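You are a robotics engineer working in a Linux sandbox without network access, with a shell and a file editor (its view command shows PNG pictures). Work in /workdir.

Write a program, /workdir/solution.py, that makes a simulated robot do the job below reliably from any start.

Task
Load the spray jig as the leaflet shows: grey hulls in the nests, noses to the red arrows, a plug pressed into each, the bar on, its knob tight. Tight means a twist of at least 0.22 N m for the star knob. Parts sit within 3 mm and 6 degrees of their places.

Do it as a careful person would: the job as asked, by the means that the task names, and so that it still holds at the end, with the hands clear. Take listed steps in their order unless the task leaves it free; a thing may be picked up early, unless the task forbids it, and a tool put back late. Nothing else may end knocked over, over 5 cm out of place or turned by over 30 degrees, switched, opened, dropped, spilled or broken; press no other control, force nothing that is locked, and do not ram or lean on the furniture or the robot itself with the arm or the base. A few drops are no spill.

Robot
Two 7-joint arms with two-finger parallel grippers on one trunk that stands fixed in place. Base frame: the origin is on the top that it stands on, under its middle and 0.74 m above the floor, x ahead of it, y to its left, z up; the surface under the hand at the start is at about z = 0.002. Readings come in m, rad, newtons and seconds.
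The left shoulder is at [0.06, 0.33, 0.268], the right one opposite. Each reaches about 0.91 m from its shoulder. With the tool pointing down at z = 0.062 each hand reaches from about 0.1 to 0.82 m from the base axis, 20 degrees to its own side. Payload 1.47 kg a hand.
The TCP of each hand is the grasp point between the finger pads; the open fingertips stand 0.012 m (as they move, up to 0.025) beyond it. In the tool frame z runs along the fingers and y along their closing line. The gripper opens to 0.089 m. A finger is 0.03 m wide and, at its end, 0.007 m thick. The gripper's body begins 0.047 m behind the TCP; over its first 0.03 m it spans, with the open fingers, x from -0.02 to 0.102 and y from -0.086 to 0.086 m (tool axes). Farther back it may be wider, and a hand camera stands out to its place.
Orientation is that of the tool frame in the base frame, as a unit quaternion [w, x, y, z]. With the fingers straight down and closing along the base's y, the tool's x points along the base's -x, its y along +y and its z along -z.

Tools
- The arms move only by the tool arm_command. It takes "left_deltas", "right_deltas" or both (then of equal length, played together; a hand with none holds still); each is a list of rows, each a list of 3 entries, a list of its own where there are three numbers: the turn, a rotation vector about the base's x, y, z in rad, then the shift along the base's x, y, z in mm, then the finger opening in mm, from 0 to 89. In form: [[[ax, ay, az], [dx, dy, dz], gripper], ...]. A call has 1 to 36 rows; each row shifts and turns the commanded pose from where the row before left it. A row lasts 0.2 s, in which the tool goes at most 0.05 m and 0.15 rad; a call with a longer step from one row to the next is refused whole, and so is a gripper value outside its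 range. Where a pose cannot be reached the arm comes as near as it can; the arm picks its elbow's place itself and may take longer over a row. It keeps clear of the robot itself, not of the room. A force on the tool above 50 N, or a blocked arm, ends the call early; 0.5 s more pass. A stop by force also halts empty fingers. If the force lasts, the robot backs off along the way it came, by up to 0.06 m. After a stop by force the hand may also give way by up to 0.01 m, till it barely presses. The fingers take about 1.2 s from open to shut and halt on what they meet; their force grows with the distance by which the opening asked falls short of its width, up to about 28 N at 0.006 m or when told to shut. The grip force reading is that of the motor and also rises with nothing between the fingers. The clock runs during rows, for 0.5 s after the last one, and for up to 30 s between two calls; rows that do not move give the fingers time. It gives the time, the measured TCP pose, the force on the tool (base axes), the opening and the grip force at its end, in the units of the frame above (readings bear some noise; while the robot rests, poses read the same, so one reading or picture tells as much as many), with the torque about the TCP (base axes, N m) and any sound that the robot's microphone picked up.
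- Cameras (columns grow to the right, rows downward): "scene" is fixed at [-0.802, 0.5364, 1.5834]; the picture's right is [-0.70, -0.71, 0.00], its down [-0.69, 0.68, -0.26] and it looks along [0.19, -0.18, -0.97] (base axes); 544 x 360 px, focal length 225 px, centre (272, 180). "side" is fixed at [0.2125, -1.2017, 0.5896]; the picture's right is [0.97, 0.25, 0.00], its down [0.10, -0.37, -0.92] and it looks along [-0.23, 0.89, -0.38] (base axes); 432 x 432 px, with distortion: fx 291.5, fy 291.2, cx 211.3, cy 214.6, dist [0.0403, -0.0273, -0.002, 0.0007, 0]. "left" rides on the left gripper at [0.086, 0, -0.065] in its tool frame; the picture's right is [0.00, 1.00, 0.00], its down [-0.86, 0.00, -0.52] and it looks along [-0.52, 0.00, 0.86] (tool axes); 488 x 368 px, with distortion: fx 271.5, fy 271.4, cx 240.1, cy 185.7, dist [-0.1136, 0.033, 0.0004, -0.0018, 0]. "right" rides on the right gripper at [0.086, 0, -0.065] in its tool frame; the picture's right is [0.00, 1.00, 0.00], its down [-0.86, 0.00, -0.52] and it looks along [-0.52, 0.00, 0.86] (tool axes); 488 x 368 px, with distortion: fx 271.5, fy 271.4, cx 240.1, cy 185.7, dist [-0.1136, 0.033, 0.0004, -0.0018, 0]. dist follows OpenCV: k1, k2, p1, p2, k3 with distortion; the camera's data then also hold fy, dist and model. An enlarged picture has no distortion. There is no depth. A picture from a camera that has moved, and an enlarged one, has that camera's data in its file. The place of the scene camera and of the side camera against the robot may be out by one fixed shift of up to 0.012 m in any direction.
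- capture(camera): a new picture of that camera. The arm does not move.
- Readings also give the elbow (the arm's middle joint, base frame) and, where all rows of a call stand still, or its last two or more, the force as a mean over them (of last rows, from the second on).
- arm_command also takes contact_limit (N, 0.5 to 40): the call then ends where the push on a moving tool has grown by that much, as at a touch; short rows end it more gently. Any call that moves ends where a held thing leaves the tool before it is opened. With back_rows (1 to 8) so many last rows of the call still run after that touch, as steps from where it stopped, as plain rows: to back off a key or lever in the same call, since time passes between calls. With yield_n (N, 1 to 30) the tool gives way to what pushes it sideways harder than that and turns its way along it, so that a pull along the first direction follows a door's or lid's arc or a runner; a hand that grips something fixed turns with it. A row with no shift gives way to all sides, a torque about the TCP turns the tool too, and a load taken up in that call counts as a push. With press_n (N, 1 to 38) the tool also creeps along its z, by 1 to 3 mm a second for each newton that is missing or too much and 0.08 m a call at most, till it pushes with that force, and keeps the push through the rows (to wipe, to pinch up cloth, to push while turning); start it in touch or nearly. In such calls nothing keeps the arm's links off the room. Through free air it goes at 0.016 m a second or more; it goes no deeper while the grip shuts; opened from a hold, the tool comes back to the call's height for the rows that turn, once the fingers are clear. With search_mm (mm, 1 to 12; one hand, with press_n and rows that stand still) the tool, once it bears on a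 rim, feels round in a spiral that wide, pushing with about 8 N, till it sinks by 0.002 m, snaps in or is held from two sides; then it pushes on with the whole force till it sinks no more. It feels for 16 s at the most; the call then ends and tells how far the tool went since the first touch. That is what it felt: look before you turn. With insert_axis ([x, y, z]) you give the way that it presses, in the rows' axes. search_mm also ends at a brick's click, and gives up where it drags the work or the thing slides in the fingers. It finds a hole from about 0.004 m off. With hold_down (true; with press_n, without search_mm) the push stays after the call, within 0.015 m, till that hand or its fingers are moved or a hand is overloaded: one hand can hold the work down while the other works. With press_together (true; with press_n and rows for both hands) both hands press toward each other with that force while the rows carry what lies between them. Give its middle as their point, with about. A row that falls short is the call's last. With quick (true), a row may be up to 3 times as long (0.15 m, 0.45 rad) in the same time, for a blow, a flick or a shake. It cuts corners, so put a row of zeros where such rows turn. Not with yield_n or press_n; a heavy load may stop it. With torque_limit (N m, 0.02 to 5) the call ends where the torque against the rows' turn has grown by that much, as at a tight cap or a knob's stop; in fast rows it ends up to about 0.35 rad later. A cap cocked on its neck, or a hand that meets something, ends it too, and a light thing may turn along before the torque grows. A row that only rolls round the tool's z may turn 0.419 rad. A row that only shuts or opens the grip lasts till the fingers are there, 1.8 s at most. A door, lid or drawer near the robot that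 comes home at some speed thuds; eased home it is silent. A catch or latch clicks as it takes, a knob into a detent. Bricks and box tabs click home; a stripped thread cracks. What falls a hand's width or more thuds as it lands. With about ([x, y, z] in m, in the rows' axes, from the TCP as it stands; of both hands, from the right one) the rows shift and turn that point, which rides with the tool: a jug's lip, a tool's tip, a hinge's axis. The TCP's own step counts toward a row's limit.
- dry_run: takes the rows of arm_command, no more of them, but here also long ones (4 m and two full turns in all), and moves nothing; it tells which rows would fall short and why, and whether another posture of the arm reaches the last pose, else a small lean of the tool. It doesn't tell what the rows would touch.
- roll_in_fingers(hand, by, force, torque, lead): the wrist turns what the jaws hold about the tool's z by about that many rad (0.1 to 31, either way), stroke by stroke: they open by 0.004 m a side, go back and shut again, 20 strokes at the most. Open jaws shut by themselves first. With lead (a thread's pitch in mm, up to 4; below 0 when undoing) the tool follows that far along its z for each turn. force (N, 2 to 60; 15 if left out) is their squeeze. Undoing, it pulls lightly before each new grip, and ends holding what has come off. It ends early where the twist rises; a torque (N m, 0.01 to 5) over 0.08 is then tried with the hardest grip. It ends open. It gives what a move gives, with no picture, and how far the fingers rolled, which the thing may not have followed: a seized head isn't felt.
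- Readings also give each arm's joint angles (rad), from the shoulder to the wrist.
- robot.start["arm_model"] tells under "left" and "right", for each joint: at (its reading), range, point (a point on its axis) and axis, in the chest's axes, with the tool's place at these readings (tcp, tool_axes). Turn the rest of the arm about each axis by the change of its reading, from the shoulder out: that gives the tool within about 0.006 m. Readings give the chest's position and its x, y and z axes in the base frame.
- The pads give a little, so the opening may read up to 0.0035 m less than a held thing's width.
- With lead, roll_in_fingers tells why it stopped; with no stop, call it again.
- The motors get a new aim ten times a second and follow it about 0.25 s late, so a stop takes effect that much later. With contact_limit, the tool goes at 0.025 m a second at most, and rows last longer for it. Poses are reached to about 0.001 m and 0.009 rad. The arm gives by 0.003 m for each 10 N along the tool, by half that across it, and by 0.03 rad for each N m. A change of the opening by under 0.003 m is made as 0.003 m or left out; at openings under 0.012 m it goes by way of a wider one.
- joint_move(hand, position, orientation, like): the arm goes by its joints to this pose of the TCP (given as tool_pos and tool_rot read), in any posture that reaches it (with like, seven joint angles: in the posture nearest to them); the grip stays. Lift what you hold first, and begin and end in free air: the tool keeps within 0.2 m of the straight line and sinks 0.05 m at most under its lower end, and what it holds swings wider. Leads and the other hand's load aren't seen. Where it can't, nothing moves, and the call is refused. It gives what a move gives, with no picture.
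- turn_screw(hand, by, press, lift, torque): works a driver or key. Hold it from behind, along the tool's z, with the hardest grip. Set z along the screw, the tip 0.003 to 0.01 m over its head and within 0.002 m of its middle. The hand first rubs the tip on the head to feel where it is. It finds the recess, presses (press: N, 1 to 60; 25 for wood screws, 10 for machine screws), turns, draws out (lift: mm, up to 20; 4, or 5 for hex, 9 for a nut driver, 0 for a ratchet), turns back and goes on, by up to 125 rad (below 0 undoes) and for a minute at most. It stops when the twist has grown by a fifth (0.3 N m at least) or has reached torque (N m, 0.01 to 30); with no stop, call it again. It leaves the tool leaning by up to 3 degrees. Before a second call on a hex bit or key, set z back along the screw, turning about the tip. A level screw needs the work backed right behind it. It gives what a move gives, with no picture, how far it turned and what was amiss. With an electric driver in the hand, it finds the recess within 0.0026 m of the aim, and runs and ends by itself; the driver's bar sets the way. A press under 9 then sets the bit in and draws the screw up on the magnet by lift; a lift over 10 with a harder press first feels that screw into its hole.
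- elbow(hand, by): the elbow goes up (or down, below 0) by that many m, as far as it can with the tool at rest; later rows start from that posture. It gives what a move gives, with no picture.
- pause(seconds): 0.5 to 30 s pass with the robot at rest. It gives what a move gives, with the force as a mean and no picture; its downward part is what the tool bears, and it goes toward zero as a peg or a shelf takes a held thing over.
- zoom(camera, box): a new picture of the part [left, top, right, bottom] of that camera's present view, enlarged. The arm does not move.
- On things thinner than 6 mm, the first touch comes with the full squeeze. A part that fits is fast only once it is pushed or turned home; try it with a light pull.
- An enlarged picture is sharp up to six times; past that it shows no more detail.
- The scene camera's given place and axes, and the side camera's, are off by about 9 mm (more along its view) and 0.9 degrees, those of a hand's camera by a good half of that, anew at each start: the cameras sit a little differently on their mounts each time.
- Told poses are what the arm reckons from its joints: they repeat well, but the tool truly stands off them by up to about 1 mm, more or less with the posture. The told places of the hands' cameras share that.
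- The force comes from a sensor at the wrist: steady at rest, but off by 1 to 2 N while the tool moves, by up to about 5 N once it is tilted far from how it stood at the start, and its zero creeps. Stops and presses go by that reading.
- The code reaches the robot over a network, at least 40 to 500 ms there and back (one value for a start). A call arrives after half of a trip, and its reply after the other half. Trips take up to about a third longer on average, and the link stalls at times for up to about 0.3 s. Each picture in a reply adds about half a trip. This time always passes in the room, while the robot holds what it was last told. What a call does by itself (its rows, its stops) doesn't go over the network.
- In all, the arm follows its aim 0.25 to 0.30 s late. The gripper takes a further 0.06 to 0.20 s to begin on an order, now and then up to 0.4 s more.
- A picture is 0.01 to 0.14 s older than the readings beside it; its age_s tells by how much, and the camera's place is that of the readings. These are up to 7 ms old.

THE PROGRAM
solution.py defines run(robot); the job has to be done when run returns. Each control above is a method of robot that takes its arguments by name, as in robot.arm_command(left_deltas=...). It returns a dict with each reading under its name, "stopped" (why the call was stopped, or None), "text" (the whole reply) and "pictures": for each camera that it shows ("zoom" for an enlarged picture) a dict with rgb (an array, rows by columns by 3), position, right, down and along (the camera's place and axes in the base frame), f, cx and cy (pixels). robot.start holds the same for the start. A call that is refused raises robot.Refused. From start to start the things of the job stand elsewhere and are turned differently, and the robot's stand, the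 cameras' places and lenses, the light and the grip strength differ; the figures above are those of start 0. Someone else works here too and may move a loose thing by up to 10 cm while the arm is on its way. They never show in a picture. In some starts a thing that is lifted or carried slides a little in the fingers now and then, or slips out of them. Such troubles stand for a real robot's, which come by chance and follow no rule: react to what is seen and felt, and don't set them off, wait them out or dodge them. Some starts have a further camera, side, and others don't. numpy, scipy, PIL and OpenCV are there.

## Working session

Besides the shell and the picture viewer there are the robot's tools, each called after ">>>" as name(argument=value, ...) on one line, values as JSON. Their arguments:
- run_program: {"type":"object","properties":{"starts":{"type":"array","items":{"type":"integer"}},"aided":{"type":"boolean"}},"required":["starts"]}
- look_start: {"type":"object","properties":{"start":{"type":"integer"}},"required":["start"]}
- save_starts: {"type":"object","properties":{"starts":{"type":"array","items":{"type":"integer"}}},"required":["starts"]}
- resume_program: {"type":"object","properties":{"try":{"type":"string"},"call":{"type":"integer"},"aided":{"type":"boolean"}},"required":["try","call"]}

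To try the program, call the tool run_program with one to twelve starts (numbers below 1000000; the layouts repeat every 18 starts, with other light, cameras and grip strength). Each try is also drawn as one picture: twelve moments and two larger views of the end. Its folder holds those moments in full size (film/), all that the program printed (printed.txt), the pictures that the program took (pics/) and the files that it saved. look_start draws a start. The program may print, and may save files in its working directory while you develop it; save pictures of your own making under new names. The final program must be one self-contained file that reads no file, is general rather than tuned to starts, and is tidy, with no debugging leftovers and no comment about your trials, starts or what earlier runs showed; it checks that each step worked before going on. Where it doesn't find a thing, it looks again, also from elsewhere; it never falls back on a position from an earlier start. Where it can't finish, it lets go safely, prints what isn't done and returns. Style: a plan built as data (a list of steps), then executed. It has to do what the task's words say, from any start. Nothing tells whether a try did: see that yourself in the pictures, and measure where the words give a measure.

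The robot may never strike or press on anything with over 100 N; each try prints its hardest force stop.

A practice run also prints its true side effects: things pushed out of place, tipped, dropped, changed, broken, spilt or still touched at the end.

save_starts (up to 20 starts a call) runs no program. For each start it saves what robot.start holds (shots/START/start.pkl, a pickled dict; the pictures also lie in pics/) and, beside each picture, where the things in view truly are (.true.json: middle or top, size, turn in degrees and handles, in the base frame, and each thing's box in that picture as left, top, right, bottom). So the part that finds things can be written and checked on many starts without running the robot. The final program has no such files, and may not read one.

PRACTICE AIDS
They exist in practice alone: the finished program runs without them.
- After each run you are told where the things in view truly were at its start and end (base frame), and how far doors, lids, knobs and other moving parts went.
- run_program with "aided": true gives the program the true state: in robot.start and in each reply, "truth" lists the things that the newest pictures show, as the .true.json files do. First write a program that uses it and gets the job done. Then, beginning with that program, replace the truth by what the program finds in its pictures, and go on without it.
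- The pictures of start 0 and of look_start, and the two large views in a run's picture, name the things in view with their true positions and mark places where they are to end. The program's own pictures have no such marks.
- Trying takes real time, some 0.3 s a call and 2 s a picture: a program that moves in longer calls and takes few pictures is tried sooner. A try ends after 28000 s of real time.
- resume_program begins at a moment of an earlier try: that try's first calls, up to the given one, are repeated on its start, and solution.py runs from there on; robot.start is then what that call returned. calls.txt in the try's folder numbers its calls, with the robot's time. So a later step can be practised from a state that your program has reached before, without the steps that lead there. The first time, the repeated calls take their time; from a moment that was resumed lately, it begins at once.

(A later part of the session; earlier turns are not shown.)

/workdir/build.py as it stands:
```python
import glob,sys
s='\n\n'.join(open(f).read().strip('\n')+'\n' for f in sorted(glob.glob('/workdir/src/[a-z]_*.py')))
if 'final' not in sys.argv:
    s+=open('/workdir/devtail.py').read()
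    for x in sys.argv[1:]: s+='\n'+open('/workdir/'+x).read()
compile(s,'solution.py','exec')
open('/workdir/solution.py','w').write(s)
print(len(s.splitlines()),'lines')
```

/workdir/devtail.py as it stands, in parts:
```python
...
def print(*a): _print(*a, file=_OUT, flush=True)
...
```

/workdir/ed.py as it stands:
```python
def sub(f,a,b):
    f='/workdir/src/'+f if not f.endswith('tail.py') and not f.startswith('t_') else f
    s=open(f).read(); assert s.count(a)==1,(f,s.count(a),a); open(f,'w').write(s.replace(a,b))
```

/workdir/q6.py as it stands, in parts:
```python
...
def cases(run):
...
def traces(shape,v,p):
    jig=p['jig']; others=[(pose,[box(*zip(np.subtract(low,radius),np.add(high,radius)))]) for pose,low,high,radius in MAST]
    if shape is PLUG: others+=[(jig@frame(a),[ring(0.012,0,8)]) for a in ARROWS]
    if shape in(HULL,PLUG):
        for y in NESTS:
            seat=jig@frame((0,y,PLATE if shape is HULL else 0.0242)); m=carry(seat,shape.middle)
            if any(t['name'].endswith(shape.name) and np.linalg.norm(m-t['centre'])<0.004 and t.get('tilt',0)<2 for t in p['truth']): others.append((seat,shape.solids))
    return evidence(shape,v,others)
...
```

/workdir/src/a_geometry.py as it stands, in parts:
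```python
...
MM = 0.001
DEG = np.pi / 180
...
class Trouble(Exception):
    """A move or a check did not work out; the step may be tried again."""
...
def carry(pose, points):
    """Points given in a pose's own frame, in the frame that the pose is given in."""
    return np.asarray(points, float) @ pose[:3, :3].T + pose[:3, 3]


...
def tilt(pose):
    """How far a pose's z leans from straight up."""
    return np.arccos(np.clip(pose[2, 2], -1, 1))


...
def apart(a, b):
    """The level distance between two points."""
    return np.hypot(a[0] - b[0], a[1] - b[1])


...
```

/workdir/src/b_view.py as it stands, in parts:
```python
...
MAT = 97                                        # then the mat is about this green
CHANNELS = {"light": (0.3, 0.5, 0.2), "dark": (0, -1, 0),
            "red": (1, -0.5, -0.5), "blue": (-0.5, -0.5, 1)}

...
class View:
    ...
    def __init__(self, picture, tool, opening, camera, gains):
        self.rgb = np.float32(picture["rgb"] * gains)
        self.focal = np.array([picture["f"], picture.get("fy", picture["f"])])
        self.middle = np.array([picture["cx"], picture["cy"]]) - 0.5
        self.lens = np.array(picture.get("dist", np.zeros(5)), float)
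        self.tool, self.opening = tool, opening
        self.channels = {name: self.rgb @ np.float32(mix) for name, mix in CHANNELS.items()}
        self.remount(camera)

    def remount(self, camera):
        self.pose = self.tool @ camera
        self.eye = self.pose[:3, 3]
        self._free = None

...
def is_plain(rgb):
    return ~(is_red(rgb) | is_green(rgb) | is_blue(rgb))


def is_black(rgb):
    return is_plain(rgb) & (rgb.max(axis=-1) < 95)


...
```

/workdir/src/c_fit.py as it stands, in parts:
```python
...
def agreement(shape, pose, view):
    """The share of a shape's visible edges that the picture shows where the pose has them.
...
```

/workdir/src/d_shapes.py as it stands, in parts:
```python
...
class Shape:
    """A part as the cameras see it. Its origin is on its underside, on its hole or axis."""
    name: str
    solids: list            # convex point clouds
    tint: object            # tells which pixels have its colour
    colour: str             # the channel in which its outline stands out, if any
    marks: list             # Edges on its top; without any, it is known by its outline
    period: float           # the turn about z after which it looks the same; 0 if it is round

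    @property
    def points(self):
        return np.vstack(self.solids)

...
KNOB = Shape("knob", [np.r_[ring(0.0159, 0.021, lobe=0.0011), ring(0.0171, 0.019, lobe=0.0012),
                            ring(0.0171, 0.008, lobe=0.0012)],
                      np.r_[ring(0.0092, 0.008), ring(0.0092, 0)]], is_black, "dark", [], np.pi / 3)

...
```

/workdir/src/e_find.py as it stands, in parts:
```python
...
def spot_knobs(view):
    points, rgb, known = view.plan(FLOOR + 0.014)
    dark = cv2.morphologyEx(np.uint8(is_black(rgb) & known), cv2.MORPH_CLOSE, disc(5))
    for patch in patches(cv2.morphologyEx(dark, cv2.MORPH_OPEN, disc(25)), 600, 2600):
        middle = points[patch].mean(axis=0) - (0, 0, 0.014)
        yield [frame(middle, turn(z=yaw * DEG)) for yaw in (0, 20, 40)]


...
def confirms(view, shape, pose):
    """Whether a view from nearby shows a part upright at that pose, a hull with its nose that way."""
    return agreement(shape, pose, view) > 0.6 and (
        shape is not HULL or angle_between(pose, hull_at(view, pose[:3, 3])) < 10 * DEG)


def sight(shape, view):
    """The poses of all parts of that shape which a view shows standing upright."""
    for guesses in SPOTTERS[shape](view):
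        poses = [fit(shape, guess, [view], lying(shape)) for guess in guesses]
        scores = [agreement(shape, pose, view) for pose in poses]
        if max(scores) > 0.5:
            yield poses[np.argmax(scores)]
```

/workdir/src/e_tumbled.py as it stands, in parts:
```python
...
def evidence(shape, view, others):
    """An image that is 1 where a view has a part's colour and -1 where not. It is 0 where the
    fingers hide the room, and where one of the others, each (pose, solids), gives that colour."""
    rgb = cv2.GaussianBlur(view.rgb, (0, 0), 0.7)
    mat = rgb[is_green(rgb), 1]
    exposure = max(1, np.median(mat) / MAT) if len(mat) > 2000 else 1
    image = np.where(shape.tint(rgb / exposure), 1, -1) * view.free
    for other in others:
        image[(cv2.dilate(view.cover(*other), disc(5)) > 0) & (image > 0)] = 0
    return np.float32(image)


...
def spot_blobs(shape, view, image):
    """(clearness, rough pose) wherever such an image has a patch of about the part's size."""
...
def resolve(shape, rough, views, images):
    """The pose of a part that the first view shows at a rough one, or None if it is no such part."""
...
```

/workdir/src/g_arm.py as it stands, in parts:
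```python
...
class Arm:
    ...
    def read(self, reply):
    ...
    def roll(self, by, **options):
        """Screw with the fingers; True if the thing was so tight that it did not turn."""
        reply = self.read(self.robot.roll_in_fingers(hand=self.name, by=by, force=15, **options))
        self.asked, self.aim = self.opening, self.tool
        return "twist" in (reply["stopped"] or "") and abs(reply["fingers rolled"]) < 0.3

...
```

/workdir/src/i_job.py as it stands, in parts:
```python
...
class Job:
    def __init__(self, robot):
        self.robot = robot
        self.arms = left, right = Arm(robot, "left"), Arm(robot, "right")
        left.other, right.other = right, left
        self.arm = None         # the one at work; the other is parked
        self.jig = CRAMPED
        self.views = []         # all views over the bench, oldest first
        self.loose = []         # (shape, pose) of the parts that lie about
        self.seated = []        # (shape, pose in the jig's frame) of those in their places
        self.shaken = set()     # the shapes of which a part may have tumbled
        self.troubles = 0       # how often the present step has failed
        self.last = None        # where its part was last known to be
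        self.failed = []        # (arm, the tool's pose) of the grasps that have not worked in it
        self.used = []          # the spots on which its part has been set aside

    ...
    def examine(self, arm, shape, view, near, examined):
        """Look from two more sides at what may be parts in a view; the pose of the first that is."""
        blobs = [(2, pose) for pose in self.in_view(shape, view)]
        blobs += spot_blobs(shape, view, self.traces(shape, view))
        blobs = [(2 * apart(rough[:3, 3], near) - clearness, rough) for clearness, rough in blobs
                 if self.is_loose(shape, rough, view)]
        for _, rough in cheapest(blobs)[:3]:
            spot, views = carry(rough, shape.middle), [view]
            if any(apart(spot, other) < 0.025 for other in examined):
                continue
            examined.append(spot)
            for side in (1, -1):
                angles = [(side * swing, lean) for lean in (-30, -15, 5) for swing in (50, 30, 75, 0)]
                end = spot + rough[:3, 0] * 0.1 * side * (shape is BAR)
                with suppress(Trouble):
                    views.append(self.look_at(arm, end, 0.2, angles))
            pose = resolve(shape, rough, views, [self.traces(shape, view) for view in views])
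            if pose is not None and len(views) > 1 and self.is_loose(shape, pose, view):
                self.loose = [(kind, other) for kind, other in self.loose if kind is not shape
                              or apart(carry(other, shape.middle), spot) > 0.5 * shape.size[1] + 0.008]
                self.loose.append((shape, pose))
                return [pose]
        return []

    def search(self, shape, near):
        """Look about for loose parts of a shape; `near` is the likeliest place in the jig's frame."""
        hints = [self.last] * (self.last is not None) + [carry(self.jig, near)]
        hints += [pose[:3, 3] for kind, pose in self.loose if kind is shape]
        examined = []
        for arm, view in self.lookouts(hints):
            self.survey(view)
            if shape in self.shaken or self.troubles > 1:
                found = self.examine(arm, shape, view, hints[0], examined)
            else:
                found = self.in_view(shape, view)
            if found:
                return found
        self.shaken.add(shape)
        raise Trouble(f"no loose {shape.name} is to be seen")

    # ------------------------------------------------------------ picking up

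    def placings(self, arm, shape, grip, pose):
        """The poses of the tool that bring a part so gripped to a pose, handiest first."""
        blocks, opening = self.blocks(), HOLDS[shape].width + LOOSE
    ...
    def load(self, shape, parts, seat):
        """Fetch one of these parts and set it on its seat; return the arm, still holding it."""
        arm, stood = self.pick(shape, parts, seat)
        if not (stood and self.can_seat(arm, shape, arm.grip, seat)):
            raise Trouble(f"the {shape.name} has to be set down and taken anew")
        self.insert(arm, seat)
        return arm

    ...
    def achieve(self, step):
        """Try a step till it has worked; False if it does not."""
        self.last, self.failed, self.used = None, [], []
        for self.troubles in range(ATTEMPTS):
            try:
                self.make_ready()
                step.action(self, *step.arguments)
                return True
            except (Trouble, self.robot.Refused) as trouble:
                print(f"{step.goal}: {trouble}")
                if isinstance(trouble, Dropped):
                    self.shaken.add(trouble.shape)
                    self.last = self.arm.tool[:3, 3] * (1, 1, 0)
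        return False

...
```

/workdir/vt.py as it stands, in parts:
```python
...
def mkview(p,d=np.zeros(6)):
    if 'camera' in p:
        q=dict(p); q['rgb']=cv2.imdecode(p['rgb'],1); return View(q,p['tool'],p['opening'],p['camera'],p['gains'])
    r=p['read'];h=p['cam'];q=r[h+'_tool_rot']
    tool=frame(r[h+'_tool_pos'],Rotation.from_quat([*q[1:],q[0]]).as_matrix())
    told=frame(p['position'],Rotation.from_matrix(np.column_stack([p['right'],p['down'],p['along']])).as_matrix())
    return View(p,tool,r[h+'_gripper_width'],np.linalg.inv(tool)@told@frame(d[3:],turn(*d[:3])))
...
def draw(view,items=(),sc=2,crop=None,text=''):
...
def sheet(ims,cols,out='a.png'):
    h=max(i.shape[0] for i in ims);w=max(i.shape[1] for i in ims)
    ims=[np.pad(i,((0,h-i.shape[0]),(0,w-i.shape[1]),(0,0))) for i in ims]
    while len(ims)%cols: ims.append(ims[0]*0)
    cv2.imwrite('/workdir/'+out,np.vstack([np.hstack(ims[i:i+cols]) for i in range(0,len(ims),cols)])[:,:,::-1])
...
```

```bash
cd /workdir && python3 - <<'EOF'
from ed import sub
sub('b_view.py','''CHANNELS = {"light": (0.3, 0.5, 0.2), "dark": (0, -1, 0),
            "red": (1, -0.5, -0.5), "blue": (-0.5, -0.5, 1)}''','''CHANNELS = {"light": (0.3, 0.5, 0.2), "red": (1, -0.5, -0.5), "blue": (-0.5, -0.5, 1)}''')
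sub('b_view.py','''        self.remount(camera)

''','''        self.channels["black"] = self.rgb.min(axis=-1) - 2 * self.rgb.max(axis=-1)
        self.remount(camera)

''')
sub('d_shapes.py','is_black, "dark"','is_black, "black"')
EOF
for s in hull plug bar knob; do grep -h "fit track $s x1" runs/03[1-7]*/dev.txt | sed -E 's/.*agree \[([0-9.]+).*/\1/' | python3 -c "
import sys,numpy as np; a=np.array(sys.stdin.read().split(),float); print('$s',len(a),np.percentile(a,(0,1,2,5,10,50)))"; done
cat > z.py <<'EOF'
from q6 import *
C=pickle.load(open('qk.pkl','rb')); R=[]
for d,k,p,c in C:
    if 'pick' not in p['tag'] or 'knob' not in p['tag']: continue
    v=mkview(p); good=[q for q in sight(KNOB,v) if apart(q[:3,3],c)<0.012]
    if good: R.append((agreement(KNOB,good[0],v),d,k,v,good[0],c))
R.sort(key=lambda r:r[0])
sheet([draw(v,[(KNOB,q)],sc=2,crop=(c,300),text=f'{d} {k} {a:.2f}') for a,d,k,v,q,c in R[:4]+R[20:24]],4)
EOF
python3 z.py
```

```text
hull 1009 [0.14   0.3024 0.6516 0.92   0.94   0.98  ]
plug 936 [0.     0.8835 0.92   0.95   0.97   1.    ]
bar 245 [0.87   0.92   0.9288 0.93   0.93   0.96  ]
knob 274 [0.01 0.62 0.64 0.65 0.68 0.79]
```

View /workdir/a.png

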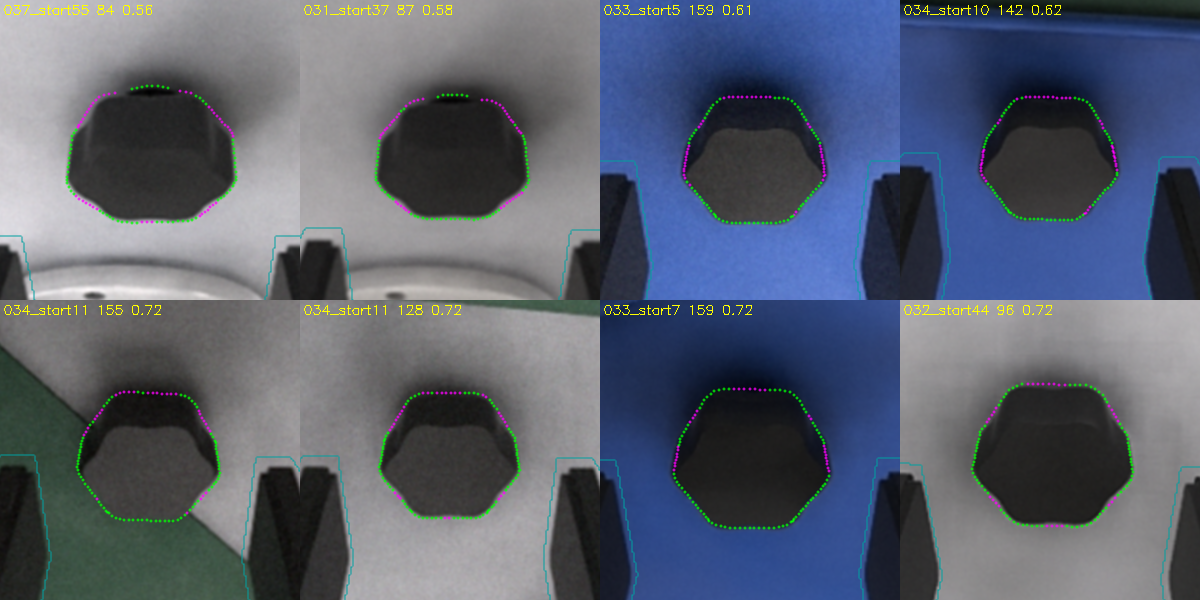

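```bash
cd /workdir && python3 - <<'EOF'
from ed import sub
sub('e_find.py','''    return agreement(shape, pose, view) > 0.6 and (
''','''    least = 0.45 if shape is KNOB else 0.6      # the knob's model lacks the hollows between its lobes
    return agreement(shape, pose, view) > least and (
''')
sub('b_view.py','''def is_black(rgb):
    return is_plain(rgb) & (rgb.max(axis=-1) < 95)
''','''def blackness(rgb):
    """From 0 to 1; it falls off slowly, for black plastic may have a sheen."""
    return is_plain(rgb) * np.clip((130 - rgb.max(axis=-1)) / 45, 0, 1)
''')
sub('d_shapes.py','is_black, "black"','blackness, "black"')
sub('d_shapes.py','# tells which pixels have its colour','# tells how far pixels have its colour')
sub('e_find.py','np.uint8(is_black(rgb) & known)','np.uint8((blackness(rgb) > 0.75) & known)')
sub('e_tumbled.py','np.where(shape.tint(rgb / exposure), 1, -1) * view.free','(2 * shape.tint(rgb / exposure) - 1) * view.free')
EOF
cat > z.py <<'EOF'
from q6 import *
import vt
if sys.argv[1]=='old': KNOB.tint=lambda rgb: is_plain(rgb)&(rgb.max(axis=-1)<95)
res=[]
for run in [d[5:] for d in sorted(glob.glob('runs/03[34]*')+glob.glob('runs/037_start55')+glob.glob('runs/032_start38'))]:
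    seen=set(); nf=0
    for shape,ks,mid,L in cases(run):
        if shape is not KNOB or len(ks)<2: continue
        key=tuple((mid/0.01).round())
        if key in seen: continue
        seen.add(key)
        T=[t for k in ks for t in L[k]['truth'] if t['name'].endswith(shape.name)]
        real=min([apart(t['centre'],mid) for t in T] or [9])<0.025
        nf+=not real
        if not real and nf>6: continue
        views=[mkview(L[k]) for k in ks]; ims=[traces(shape,v,L[k]) for v,k in zip(views,ks)]
        bl=[r for c,r in spot_blobs(shape,views[0],ims[0])]; nb=len(bl)
        bl=[r for r in bl if apart(carry(r,shape.middle),mid)<0.02]
        if not bl: res.append(f'{run[-2:]}:{ks[0]} noblob' if real else 'x'); continue
        pose=resolve(shape,bl[0],views,ims)
        if pose is None: res.append(f'{run[-2:]}:{ks[0]} NONE' if real else '-'); continue
        m=carry(pose,shape.middle); t=min(T,key=lambda t:np.linalg.norm(m-t['centre'])) if T else dict(centre=np.zeros(3))
        e=round(np.linalg.norm(m-t['centre'])*1000); res.append('ok' if e<5 and abs(tilt(pose)/DEG-t['tilt'])<15 else f"{run[-2:]}:{ks[0]} e{e} t{tilt(pose)/DEG:.0f}/{t.get('tilt')}")
print(sys.argv[1],' '.join(res))
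EOF
(python3 z.py old & python3 z.py new; wait)
```

```text
new ok ok ok ok ok ok ok ok ok ok ok ok ok ok ok ok ok ok ok 13:121 NONE - x - - - - 13:313 NONE 13:409 NONE ok ok ok ok - - - - - -
old ok ok ok ok ok ok ok ok ok ok ok ok ok ok ok ok ok ok ok 13:121 NONE - - - - - - 13:313 NONE 13:409 NONE ok ok ok ok - - - - - -
```

```bash
cd /workdir && python3 - <<'EOF'
from ed import sub
sub('i_job.py','''            for side in (1, -1):
                angles = [(side * swing, lean) for lean in (-30, -15, 5) for swing in (50, 30, 75, 0)]
''','''            leans, swings = np.roll((-30, -15), self.misses), np.roll((50, 30, 75), self.misses)
            for side in (1, -1):
                angles = [(side * swing, lean) for lean in (*leans, 5) for swing in (*swings, 0)]
''')
sub('i_job.py','''        self.shaken.add(shape)
        raise Trouble(f"no loose {shape.name} is to be seen")
''','''        self.shaken.add(shape)
        self.misses += 1
        glimpsed = [pose for kind, pose in self.loose if kind is shape]
        if not glimpsed:
            raise Trouble(f"no loose {shape.name} is to be seen")
        return glimpsed
''')
sub('i_job.py','''        self.last = None        # where''','''        self.misses = 0         # how many of its searches have come to nothing
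        self.last = None        # where''')
sub('i_job.py','''self.last, self.failed, self.used = None, [], []''','''self.misses, self.last, self.failed, self.used = 0, None, [], []''')
EOF
python3 build.py x_drop.py
```

```text
1830 lines
```

>>> run_program(starts=[55,19,22,14,15,16], aided=true)

```text
start 55: the program ran to its end; ended at 863 s after 449 calls; force stops 0; side effects: none; picture: runs/038_start55/film.png
truly, at the start (base frame, m): primed hull middle [0.37, 0.366, 0.017], turned -111.0 degrees; primed hull middle [0.338, 0.291, 0.017], turned -116.0 degrees; primed hull middle [0.38, -0.288, 0.017], turned 103.0 degrees; primed hull middle [0.395, -0.369, 0.017], turned -81.0 degrees; clamp bar middle [0.455, -0.004, 0.008], turned -87.0 degrees; masking plug middle [0.259, 0.413, 0.015], turned -113.0 degrees; masking plug middle [0.227, 0.338, 0.015], turned -113.0 degrees; star knob middle [0.022, -0.182, 0.011], turned 49.0 degrees; leaflet middle [0.598, 0.01, 0.133], turned -90.0 degrees; blue kitting tray middle [0.343, -0.337, 0.007], turned -79.0 degrees; blue kitting tray middle [0.312, 0.346, 0.007], turned -113.0 degrees
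truly, at the end (base frame, m): primed hull middle [0.318, 0.13, 0.021], turned -90.0 degrees; primed hull middle [0.319, 0.056, 0.021], turned -90.0 degrees; primed hull middle [0.32, -0.11, 0.021], turned -90.0 degrees; primed hull middle [0.319, -0.036, 0.021], turned -90.0 degrees; clamp bar middle [0.401, 0.003, 0.008], turned -89.0 degrees; masking plug middle [0.315, 0.056, 0.033], turned 94.0 degrees; masking plug middle [0.314, 0.13, 0.033], turned -143.0 degrees; masking plug middle [0.315, -0.036, 0.033], turned -19.0 degrees; masking plug middle [0.316, -0.11, 0.033], turned -19.0 degrees; star knob middle [0.022, -0.182, 0.011], turned 49.0 degrees; blue kitting tray middle [0.343, -0.337, 0.007], turned -79.0 degrees; blue kitting tray middle [0.312, 0.346, 0.007], turned -113.0 degrees; shipping label middle [0.209, -0.71, 0.075], turned -90.0 degrees; label feeder middle [0.235, -0.71, 0.038], turned -90.0 degrees
 END real 798s cpu 114s robot 863s calls 449 pics 153

start 19: the program ran to its end; ended at 3090 s after 1518 calls; force stops 0; side effects: none; picture: runs/038_start19/film.png
truly, at the start (base frame, m): primed hull middle [0.37, 0.366, 0.017], turned -111.0 degrees; primed hull middle [0.338, 0.291, 0.017], turned -116.0 degrees; primed hull middle [0.38, -0.288, 0.017], turned 103.0 degrees; primed hull middle [0.395, -0.369, 0.017], turned -81.0 degrees; clamp bar middle [0.455, -0.004, 0.008], turned -87.0 degrees; masking plug middle [0.259, 0.413, 0.015], turned -113.0 degrees; masking plug middle [0.227, 0.338, 0.015], turned -113.0 degrees; masking plug middle [0.262, -0.311, 0.015], turned -79.0 degrees; masking plug middle [0.277, -0.391, 0.015], turned -79.0 degrees; star knob middle [0.022, -0.182, 0.011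], turned 49.0 degrees; leaflet middle [0.598, 0.01, 0.133], turned -90.0 degrees; blue kitting tray middle [0.343, -0.337, 0.007], turned -79.0 degrees; blue kitting tray middle [0.312, 0.346, 0.007], turned -113.0 degrees
truly, at the end (base frame, m): primed hull middle [0.319, 0.056, 0.021], turned -90.0 degrees; primed hull middle [0.319, 0.13, 0.021], turned -90.0 degrees; primed hull middle [0.319, -0.11, 0.021], turned -90.0 degrees; primed hull middle [0.319, -0.036, 0.021], turned -90.0 degrees; clamp bar middle [0.315, 0.009, 0.048], turned -90.0 degrees; masking plug middle [0.315, 0.13, 0.033], turned -160.0 degrees; masking plug middle [0.315, 0.056, 0.033], turned -174.0 degrees; masking plug middle [0.315, -0.036, 0.033], turned -19.0 degrees; masking plug middle [0.315, -0.11, 0.033], turned -33.0 degrees; star knob middle [0.046, -0.079, 0.016], turned -131.0 degrees; blue kitting tray middle [0.344, -0.337, 0.007], turned -79.0 degrees; blue kitting tray middle [0.312, 0.346, 0.007], turned -113.0 degrees; shipping label middle [0.209, -0.71, 0.075], turned -90.0 degrees; label feeder middle [0.235, -0.71, 0.038], turned -90.0 degrees
 END real 2901s cpu 682s robot 3090s calls 1518 pics 609

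start 22: the program ran to its end; ended at 1179 s after 541 calls; force stops 0; side effects: none; picture: runs/038_start22/film.png
truly, at the start (base frame, m): primed hull middle [0.348, 0.402, 0.017], turned -95.0 degrees; primed hull middle [0.338, 0.321, 0.017], turned -100.0 degrees; primed hull middle [0.37, -0.316, 0.017], turned 83.0 degrees; primed hull middle [0.357, -0.397, 0.017], turned -101.0 degrees; clamp bar middle [0.453, -0.014, 0.008], turned -84.0 degrees; masking plug middle [0.229, 0.417, 0.015], turned -97.0 degrees; masking plug middle [0.219, 0.335, 0.015], turned -97.0 degrees; masking plug middle [0.252, -0.297, 0.015], turned -99.0 degrees; masking plug middle [0.238, -0.378, 0.015], turned -99.0 degrees; star knob middle [0.192, -0.136, 0.012], turned -145.0 degrees; blue kitting tray middle [0.319, -0.35, 0.007], turned -99.0 degrees; leaflet middle [0.601, -0.035, 0.133], turned -90.0 degrees; blue kitting tray middle [0.299, 0.367, 0.007], turned -97.0 degrees
truly, at the end (base frame, m): primed hull middle [0.32, 0.13, 0.021], turned -90.0 degrees; primed hull middle [0.32, 0.056, 0.021], turned -90.0 degrees; primed hull middle [0.319, -0.036, 0.021], turned -90.0 degrees; primed hull middle [0.319, -0.11, 0.021], turned -90.0 degrees; clamp bar middle [0.315, 0.01, 0.048], turned -90.0 degrees; masking plug middle [0.316, 0.13, 0.033], turned -154.0 degrees; masking plug middle [0.316, 0.056, 0.033], turned -158.0 degrees; masking plug middle [0.315, -0.11, 0.033], turned -167.0 degrees; masking plug middle [0.315, -0.036, 0.033], turned -40.0 degrees; star knob middle [0.315, 0.01, 0.065], turned 93.0 degrees; blue kitting tray middle [0.299, 0.367, 0.007], turned -97.0 degrees; blue kitting tray middle [0.312,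 -0.34, 0.007], turned -95.0 degrees; shipping label middle [0.209, -0.71, 0.075], turned -90.0 degrees; label feeder middle [0.235, -0.71, 0.038], turned -90.0 degrees
 END real 1019s cpu 76s robot 1178s calls 541 pics 172

start 14: the program ran to its end; ended at 1312 s after 675 calls; force stops 0; side effects: none; picture: runs/038_start14/film.png
truly, at the start (base frame, m): primed hull middle [0.483, 0.363, 0.017], turned -73.0 degrees; primed hull middle [0.504, 0.284, 0.017], turned -78.0 degrees; primed hull middle [0.329, -0.331, 0.017], turned 108.0 degrees; primed hull middle [0.352, -0.409, 0.017], turned -76.0 degrees; clamp bar middle [0.506, -0.027, 0.008], turned -90.0 degrees; masking plug middle [0.367, 0.332, 0.015], turned -75.0 degrees; masking plug middle [0.388, 0.253, 0.015], turned -75.0 degrees; masking plug middle [0.214, -0.364, 0.015], turned -74.0 degrees; masking plug middle [0.237, -0.443, 0.015], turned -74.0 degrees; star knob middle [0.164, -0.175, 0.011], turned 143.0 degrees; leaflet middle [0.648, -0.04, 0.133], turned -90.0 degrees; blue kitting tray middle [0.297, -0.383, 0.007], turned -74.0 degrees; blue kitting tray middle [0.45, 0.312, 0.007], turned -75.0 degrees
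truly, at the end (base frame, m): primed hull middle [0.369, 0.006, 0.021], turned -90.0 degrees; primed hull middle [0.369, 0.08, 0.021], turned -90.0 degrees; primed hull middle [0.369, -0.086, 0.021], turned -90.0 degrees; primed hull middle [0.369, -0.16, 0.021], turned -90.0 degrees; clamp bar middle [0.365, -0.04, 0.048], turned -90.0 degrees; masking plug middle [0.365, 0.006, 0.033], turned -135.0 degrees; masking plug middle [0.365, 0.08, 0.033], turned 96.0 degrees; masking plug middle [0.365, -0.16, 0.033], turned -44.0 degrees; masking plug middle [0.365, -0.086, 0.033], turned -14.0 degrees; star knob middle [0.365, -0.04, 0.065], turned 92.0 degrees; blue kitting tray middle [0.297, -0.383, 0.007], turned -74.0 degrees; blue kitting tray middle [0.45, 0.312, 0.007], turned -75.0 degrees; shipping label middle [0.259, -0.76, 0.075], turned -90.0 degrees; label feeder middle [0.285, -0.76, 0.038], turned -90.0 degrees; green model box middle [0.074, -0.72, 0.021], turned -2.0 degrees
 END real 1216s cpu 174s robot 1312s calls 675 pics 244

start 15: the program ran to its end; ended at 933 s after 499 calls; force stops 0; side effects: none; picture: runs/038_start15/film.png
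truly, at the start (base frame, m): primed hull middle [0.323, 0.361, 0.017], turned -59.0 degrees; primed hull middle [0.363, 0.289, 0.017], turned -64.0 degrees; primed hull middle [0.313, -0.334, 0.017], turned 94.0 degrees; primed hull middle [0.316, -0.416, 0.017], turned -90.0 degrees; clamp bar middle [0.481, -0.068, 0.008], turned 101.0 degrees; masking plug middle [0.218, 0.302, 0.015], turned -61.0 degrees; masking plug middle [0.258, 0.231, 0.015], turned -61.0 degrees; masking plug middle [0.193, -0.338, 0.015], turned -88.0 degrees; masking plug middle [0.196, -0.42, 0.015], turned -88.0 degrees; star knob middle [0.247, -0.221, 0.012], turned -116.0 degrees; leaflet middle [0.644, -0.036, 0.133], turned -88.0 degrees; blue kitting tray middle [0.269, -0.377, 0.007], turned -88.0 degrees; blue kitting tray middle [0.303, 0.303, 0.007], turned -61.0 degrees
truly, at the end (base frame, m): primed hull middle [0.369, 0.006, 0.021], turned -90.0 degrees; primed hull middle [0.369, 0.079, 0.021], turned -90.0 degrees; primed hull middle [0.368, -0.16, 0.021], turned -90.0 degrees; primed hull middle [0.37, -0.086, 0.021], turned -90.0 degrees; clamp bar middle [0.365, -0.04, 0.048], turned 90.0 degrees; masking plug middle [0.364, -0.16, 0.033], turned -94.0 degrees; masking plug middle [0.366, -0.086, 0.033], turned -28.0 degrees; star knob middle [0.365, -0.04, 0.065], turned -147.0 degrees; blue kitting tray middle [0.303, 0.303, 0.007], turned -61.0 degrees; blue kitting tray middle [0.27, -0.377, 0.007], turned -88.0 degrees; shipping label middle [0.259, -0.76, 0.075], turned -90.0 degrees; label feeder middle [0.285, -0.76, 0.038], turned -90.0 degrees; green model box middle [0.074, -0.72, 0.021], turned -2.0 degrees
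 END real 920s cpu 71s robot 933s calls 499 pics 160

start 16: the program ran to its end; ended at 1025 s after 525 calls; force stops 0; side effects: none; picture: runs/038_start16/film.png
truly, at the start (base frame, m): primed hull middle [0.356, 0.379, 0.017], turned -67.0 degrees; primed hull middle [0.386, 0.303, 0.017], turned -72.0 degrees; primed hull middle [0.467, -0.321, 0.017], turned 93.0 degrees; primed hull middle [0.468, -0.403, 0.017], turned -91.0 degrees; clamp bar middle [0.479, -0.062, 0.008], turned -92.0 degrees; masking plug middle [0.244, 0.336, 0.015], turned -69.0 degrees; masking plug middle [0.274, 0.259, 0.015], turned -69.0 degrees; masking plug middle [0.347, -0.322, 0.015], turned -89.0 degrees; masking plug middle [0.348, -0.404, 0.015], turned -89.0 degrees; star knob middle [0.18, 0.094, 0.011], turned -95.0 degrees; leaflet middle [0.637, -0.01, 0.133], turned -89.0 degrees; blue kitting tray middle [0.422, -0.362, 0.007], turned -89.0 degrees; blue kitting tray middle [0.329, 0.325, 0.007], turned -69.0 degrees
truly, at the end (base frame, m): primed hull middle [0.369, 0.006, 0.021], turned -90.0 degrees; primed hull middle [0.369, 0.08, 0.021], turned -90.0 degrees; primed hull middle [0.37, -0.16, 0.021], turned -90.0 degrees; primed hull middle [0.37, -0.086, 0.021], turned -91.0 degrees; clamp bar middle [0.365, -0.041, 0.048], turned -90.0 degrees; masking plug middle [0.365, 0.006, 0.033], turned 88.0 degrees; masking plug middle [0.366, -0.086, 0.033], turned -60.0 degrees; masking plug middle [0.366, -0.16, 0.033], turned -60.0 degrees; star knob middle [0.365, -0.04, 0.065], turned -89.0 degrees; blue kitting tray middle [0.33, 0.325, 0.007], turned -69.0 degrees; blue kitting tray middle [0.423, -0.362, 0.007],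 turned -89.0 degrees; shipping label middle [0.259, -0.76, 0.075], turned -90.0 degrees; label feeder middle [0.285, -0.76, 0.038], turned -90.0 degrees; green model box middle [0.074, -0.72, 0.021], turned -2.0 degrees
 END real 961s cpu 79s robot 1025s calls 525 pics 173
```

```bash
cd /workdir && N=800 ./R 038
```

```text
== runs/038_start14  real 1216s cpu 174s robot 1312s calls 675 pics 244

  DROP hull 1.0 <hull slipped out of fingers> R180/180 set72@47,35 None None None None None <no loose hull is to be seen> None None None None <no loose hull is to be seen> None None None R65/69 e8 None None <hull is not where it was seen> None None None None <no loose hull is to be seen> None None None R70/69 <fingers did not shut on hull> R90/90 set45@50,35 <plug is not where it was seen> 
  DROP plug 0.7 <plug slipped out of fingers> R96/90 set8@40,34 
  DROP bar 0.7 <bar slipped out of fingers> R0/1 
  DROP knob 1.0 <knob slipped out of fingers> R89/90 set8@42,34
== runs/038_start15  real 920s cpu 71s robot 933s calls 499 pics 160

  DROP hull 0.0 <hull slipped out of fingers> R10/10 set0@32,36 
  DROP plug 0.0 <plug slipped out of fingers> R179/180 <right arm did not get there (None)> R177/180 <right arm did not get there (None)> R175/180 set90@32,-43 R90/90 set7@46,-42 
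  DROP knob 1.0 <knob slipped out of fingers> R179/180 set97@38,33 R90/90 set0@30,28
== runs/038_start16  real 961s cpu 79s robot 1025s calls 525 pics 173
<hull slipped out of fingers> <hull is not where it was seen> <hull slipped out of fingers> R1/2 
  DROP hull 1.0 <hull slipped out of fingers> R1/0 set0@45,-40 
  DROP plug 0.0 <plug slipped out of fingers> R177/180 set90@40,35 R91/90 set8@38,30 
  DROP bar 0.0 <bar slipped out of fingers> 
  DROP knob 1.0 <knob slipped out of fingers> R158/164 set90@41,-39 R91/90 set0@45,-32
== runs/038_start19  real 2901s cpu 682s robot 3090s calls 1518 pics 609

  DROP hull 1.0 <hull slipped out of fingers> None None 
  DROP plug 0.0 <plug slipped out of fingers> R179/180 set90@36,-34 R85/90 set0@32,-39 
  DROP knob 0.4 <knob slipped out of fingers> None None None None None None None None None None None None None None <no loose knob is to be seen> None None None None None None None None None <no loose knob is to be seen> None None None None None None None None None None None <no loose knob is to be seen> None None None None None None None None None None None <no loose knob is to be seen> None None None None None None None None None None <no loose knob is to be seen> None None None None None None None None None None None None <no loose knob is to be seen> None None None None None None None None None None None None None <no loose knob is to be seen
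== runs/038_start22  real 1019s cpu 76s robot 1178s calls 541 pics 172

  DROP hull 0.7 <hull slipped out of fingers> R6/5 set8@39,-23 R9/9 set0@33,-31 <hull slipped out of fingers> 
  DROP plug 0.0 <plug slipped out of fingers> R180/180 set97@37,-38 R89/90 set0@35,-31 
  DROP bar 0.7 <bar slipped out of fingers> R0/1 <bar does not go onto its seat> set0@43,5 
  DROP knob 0.7 <knob slipped out of fingers>
== runs/038_start55  real 798s cpu 114s robot 863s calls 449 pics 153

  DROP hull 0.0 <hull slipped out of fingers> 
  DROP plug 1.0 <plug slipped out of fingers> R59/60 set0@36,-37 
  DROP bar 0.4 <bar slipped out of fingers> R15/0 <left hand met something on its way dow> <bar is out of reach> R136/0 e4 <right hand met something on its way do> <bar is out of reach> <bar is out of reach> <bar is out of reach> <bar is out of reach> <bar is out of reach> <bar is out of reach> <bar is out of reach> <bar is out of reach> <bar is out of reach> <bar is out of reach> <bar is out of reach> <bar is out of reach> Not done: bar on its posts; knob tight; hands clear
```

```bash
cd /workdir && W=175 ./L 038_start55 | grep -A48 "DROP bar" | grep -E "RESOLVE|CHOOSE|sight bar|: |feel|pic.*examine" | head -24; W=175 ./L 038_start19 | grep -A150 "DROP knob" | grep -E "RESOLVE|CHOOSE|sight knob|: " | head -20 | cut -c1-60;  W=175 ./L 038_start14 | grep -A400 "DROP hull" | grep -E "RESOLVE.*true|RESOLVE.*\[4[5-9]|CHOOSE|: " | head -20
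```

```text
bar on its posts: the bar slipped out of the fingers
 sight bar [400.5 3.4 1.7] yaw -88.8 agree 0.93 | true [0.401, 0.003, 0.008] yaw -89.0 tilt 0 err [-0.5 0.4 -0.3]
 #324 pic108 l look<look_at<examine<search 
 RESOLVE bar x2 rough [401. 3. 8.] -> [403.7 3.9 1.0] yaw -88.9 up(-14.9,-0.3,0.97) tilt 15 | true [0.401, 0.003, 0.008] yaw -89.0 tilt 0 err [1.1 0.9 -1.2] cpu 2
 CHOOSE left [403.7 3.9 1.0] yaw -88.9 up(-14.9,-0.3,0.97) cost 6.4 att [91. 0. 0.] w 22+16 cpu 0.6
 #328 576s l feel<sink<pick<load [401.9 3.7 50.4] [91.3 0. 0. ] F[-0.2, 0.1, 0.0] w38.7 
 #330 579s l feel<sink<pick<load [402.6 4.2 33.8] [90.8 0.1 0.1] F[-0.5, 0.5, 1.6] w38.7 TOUCH 
bar on its posts: the left hand met something on its way down
 sight bar [400.7 3.9 2.3] yaw -88.8 agree 0.85 | true [0.401, 0.003, 0.008] yaw -89.0 tilt 0 err [-0.3 0.9 0.3]
 #337 pic112 l look<look_at<examine<search 
 RESOLVE bar x2 rough [401. 4. 8.] -> [401.1 3.6 1.4] yaw -89.0 tilt 0 | true [0.401, 0.003, 0.008] yaw -89.0 tilt 0 err [0.1 0.6 -0.6] cpu 3
bar on its posts: the bar is out of reach
 sight bar [400.9 4.1 2.5] yaw -88.8 agree 0.86 | true [0.401, 0.003, 0.008] yaw -89.0 tilt 0 err [-0.1 1.1 0.5]
 #388 692s r set_fingers<screw_knob<achieve [139.6 -106. 122
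knob tight: the knob slipped out of the fingers
 RESOLVE knob x3 rough [46. -81. 18.] -> None cpu 3
 RESOLVE knob x3 rough [304. -86. 18.] -> None cpu 3
 RESOLVE knob x3 rough [304. 104. 18.] -> None cpu 3
 RESOLVE knob x3 rough [314. -151. 18.] -> None cpu 3
 RESOLVE knob x3 rough [286. -135. 18.] -> None cpu 3
 RESOLVE knob x3 rough [332. 35. 18.] -> None cpu 3
 RESOLVE knob x3 rough [332. 111. 18.] -> None cpu 3
 RESOLVE knob x3 rough [358. -10. 18.] -> None cpu 2
 RESOLVE knob x3 rough [332. -10. 18.] -> None cpu 3
 RESOLVE knob x3 rough [358. -80. 18.] -> None cpu 3
 RESOLVE knob x3 rough [359. -132. 18.] -> None cpu 3
 RESOLVE knob x3 rough [288. 156. 18.] -> None cpu 3
 RESOLVE knob x3 rough [359. 154. 18.] -> None cpu 3
 RESOLVE knob x3 rough [333. 152. 18.] -> None cpu 3
knob tight: no loose knob is to be seen
 RESOLVE knob x3 rough [44. -79. 18.] -> None cpu 3
 RESOLVE knob x3 rough [296. 106. 18.] -> None cpu 3
 RESOLVE knob x3 rough [346. 106. 18.] -> None cpu 3
hull in nest 3: the hull slipped out of the fingers
 RESOLVE hull x3 rough [444. -87. 18.] -> [448.3 -85.3 35.4] yaw -143.6 up(-0.3,-0.2,-1.00) tilt 180 | true [0.452, -0.082, 0.024] yaw 126.0 tilt 180 err [-0.5 -1. 0.6] cpu 3
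 CHOOSE left [448.3 -85.3 35.4] yaw -143.6 up(-0.3,-0.2,-1.00) cost 8.8 att [36. -32. 0.] w 50+16 cpu 0.8
hull in nest 3: the hull has to be set down and taken anew
 RESOLVE hull x3 rough [327. -330. 14.] -> [332.7 -329.3 5.3] yaw 18.3 tilt 0 | true [0.329, -0.331, 0.017] yaw 108.0 tilt 0 err [-0.1 0.5 -0.9] cpu 3
 CHOOSE right [332.7 -329.3 5.3] yaw 18.3 cost 0.4 att [-162. -12. 0.] w 50+16 cpu 0.1
Done: hull in nest 3
hull in nest 4: no loose hull is to be seen
hull in nest 4: no loose hull is to be seen
 RESOLVE hull x1 rough [430. 343. 18.] -> [446.2 352.5 19.7] yaw -102.6 up(-49.8,14.0,0.43) tilt 65 | true [0.438, 0.351, 0.033] yaw -19.0 tilt 69 err [-0.3 8.1 -9.1] cpu 1
 RESOLVE hull x3 rough [467. 345. 18.] -> None cpu 3
 CHOOSE left [438.3 346.9 2.7] yaw -109.7 cost 0.0 att [-110. 0. 0.] w 50+16 cpu 0.1
hull in nest 4: the hull is not where it was seen
 RESOLVE hull x3 rough [469. 347. 18.] -> None cpu 4
hull in nest 4: no loose hull is to be seen
```

```bash
cd /workdir && cat > zc.py <<'EOF'
# zc.py run shape x y [nth] ... : the views and evidence of an examination
from q6 import *
out=[]; a=sys.argv[1:]
while a:
    run,name,x,y,n=a[:5]; a=a[5:]
    shape,ks,mid,L=[c for c in cases(run) if c[0].name==name and apart(c[2],np.array([float(x),float(y)])*MM)<0.015][int(n)]
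    views=[mkview(L[k]) for k in ks]; ims=[traces(shape,v,L[k]) for v,k in zip(views,ks)]
    print(ks,min([t for k in ks for t in L[k]['truth'] if t['name'].endswith(name)],key=lambda t:apart(t['centre'],mid)))
    row=[draw(v,sc=1.2,crop=(mid,200)) for v in views]
    for v,im in zip(views,ims):
        v.rgb=np.repeat((im[...,None]+1)*127,3,axis=2); row.append(draw(v,sc=1.2,crop=(mid,200)))
    out+=row+[row[0]*0]*(6-len(row))
sheet(out,6)
EOF
python3 zc.py 038_start19 knob 46 -81 0 038_start19 knob 46 -81 1 038_start14 hull 467 345 0
```

```text
[129, 130, 131] {'name': 'star knob', 'centre': [0.046, -0.079, 0.016], 'size': [0.037, 0.032, 0.021], 'yaw': -131.0, 'tilt': 90, 'foot_top_z': [-0.008, 0.04]}
[169, 170, 171] {'name': 'star knob', 'centre': [0.046, -0.079, 0.016], 'size': [0.037, 0.032, 0.021], 'yaw': -131.0, 'tilt': 90, 'foot_top_z': [-0.008, 0.04]}
[101, 102, 103] {'name': 'primed hull', 'centre': [0.438, 0.351, 0.033], 'size': [0.05, 0.104, 0.022], 'yaw': -19.0, 'tilt': 69, 'foot_top_z': [0.006, 0.06]}
```

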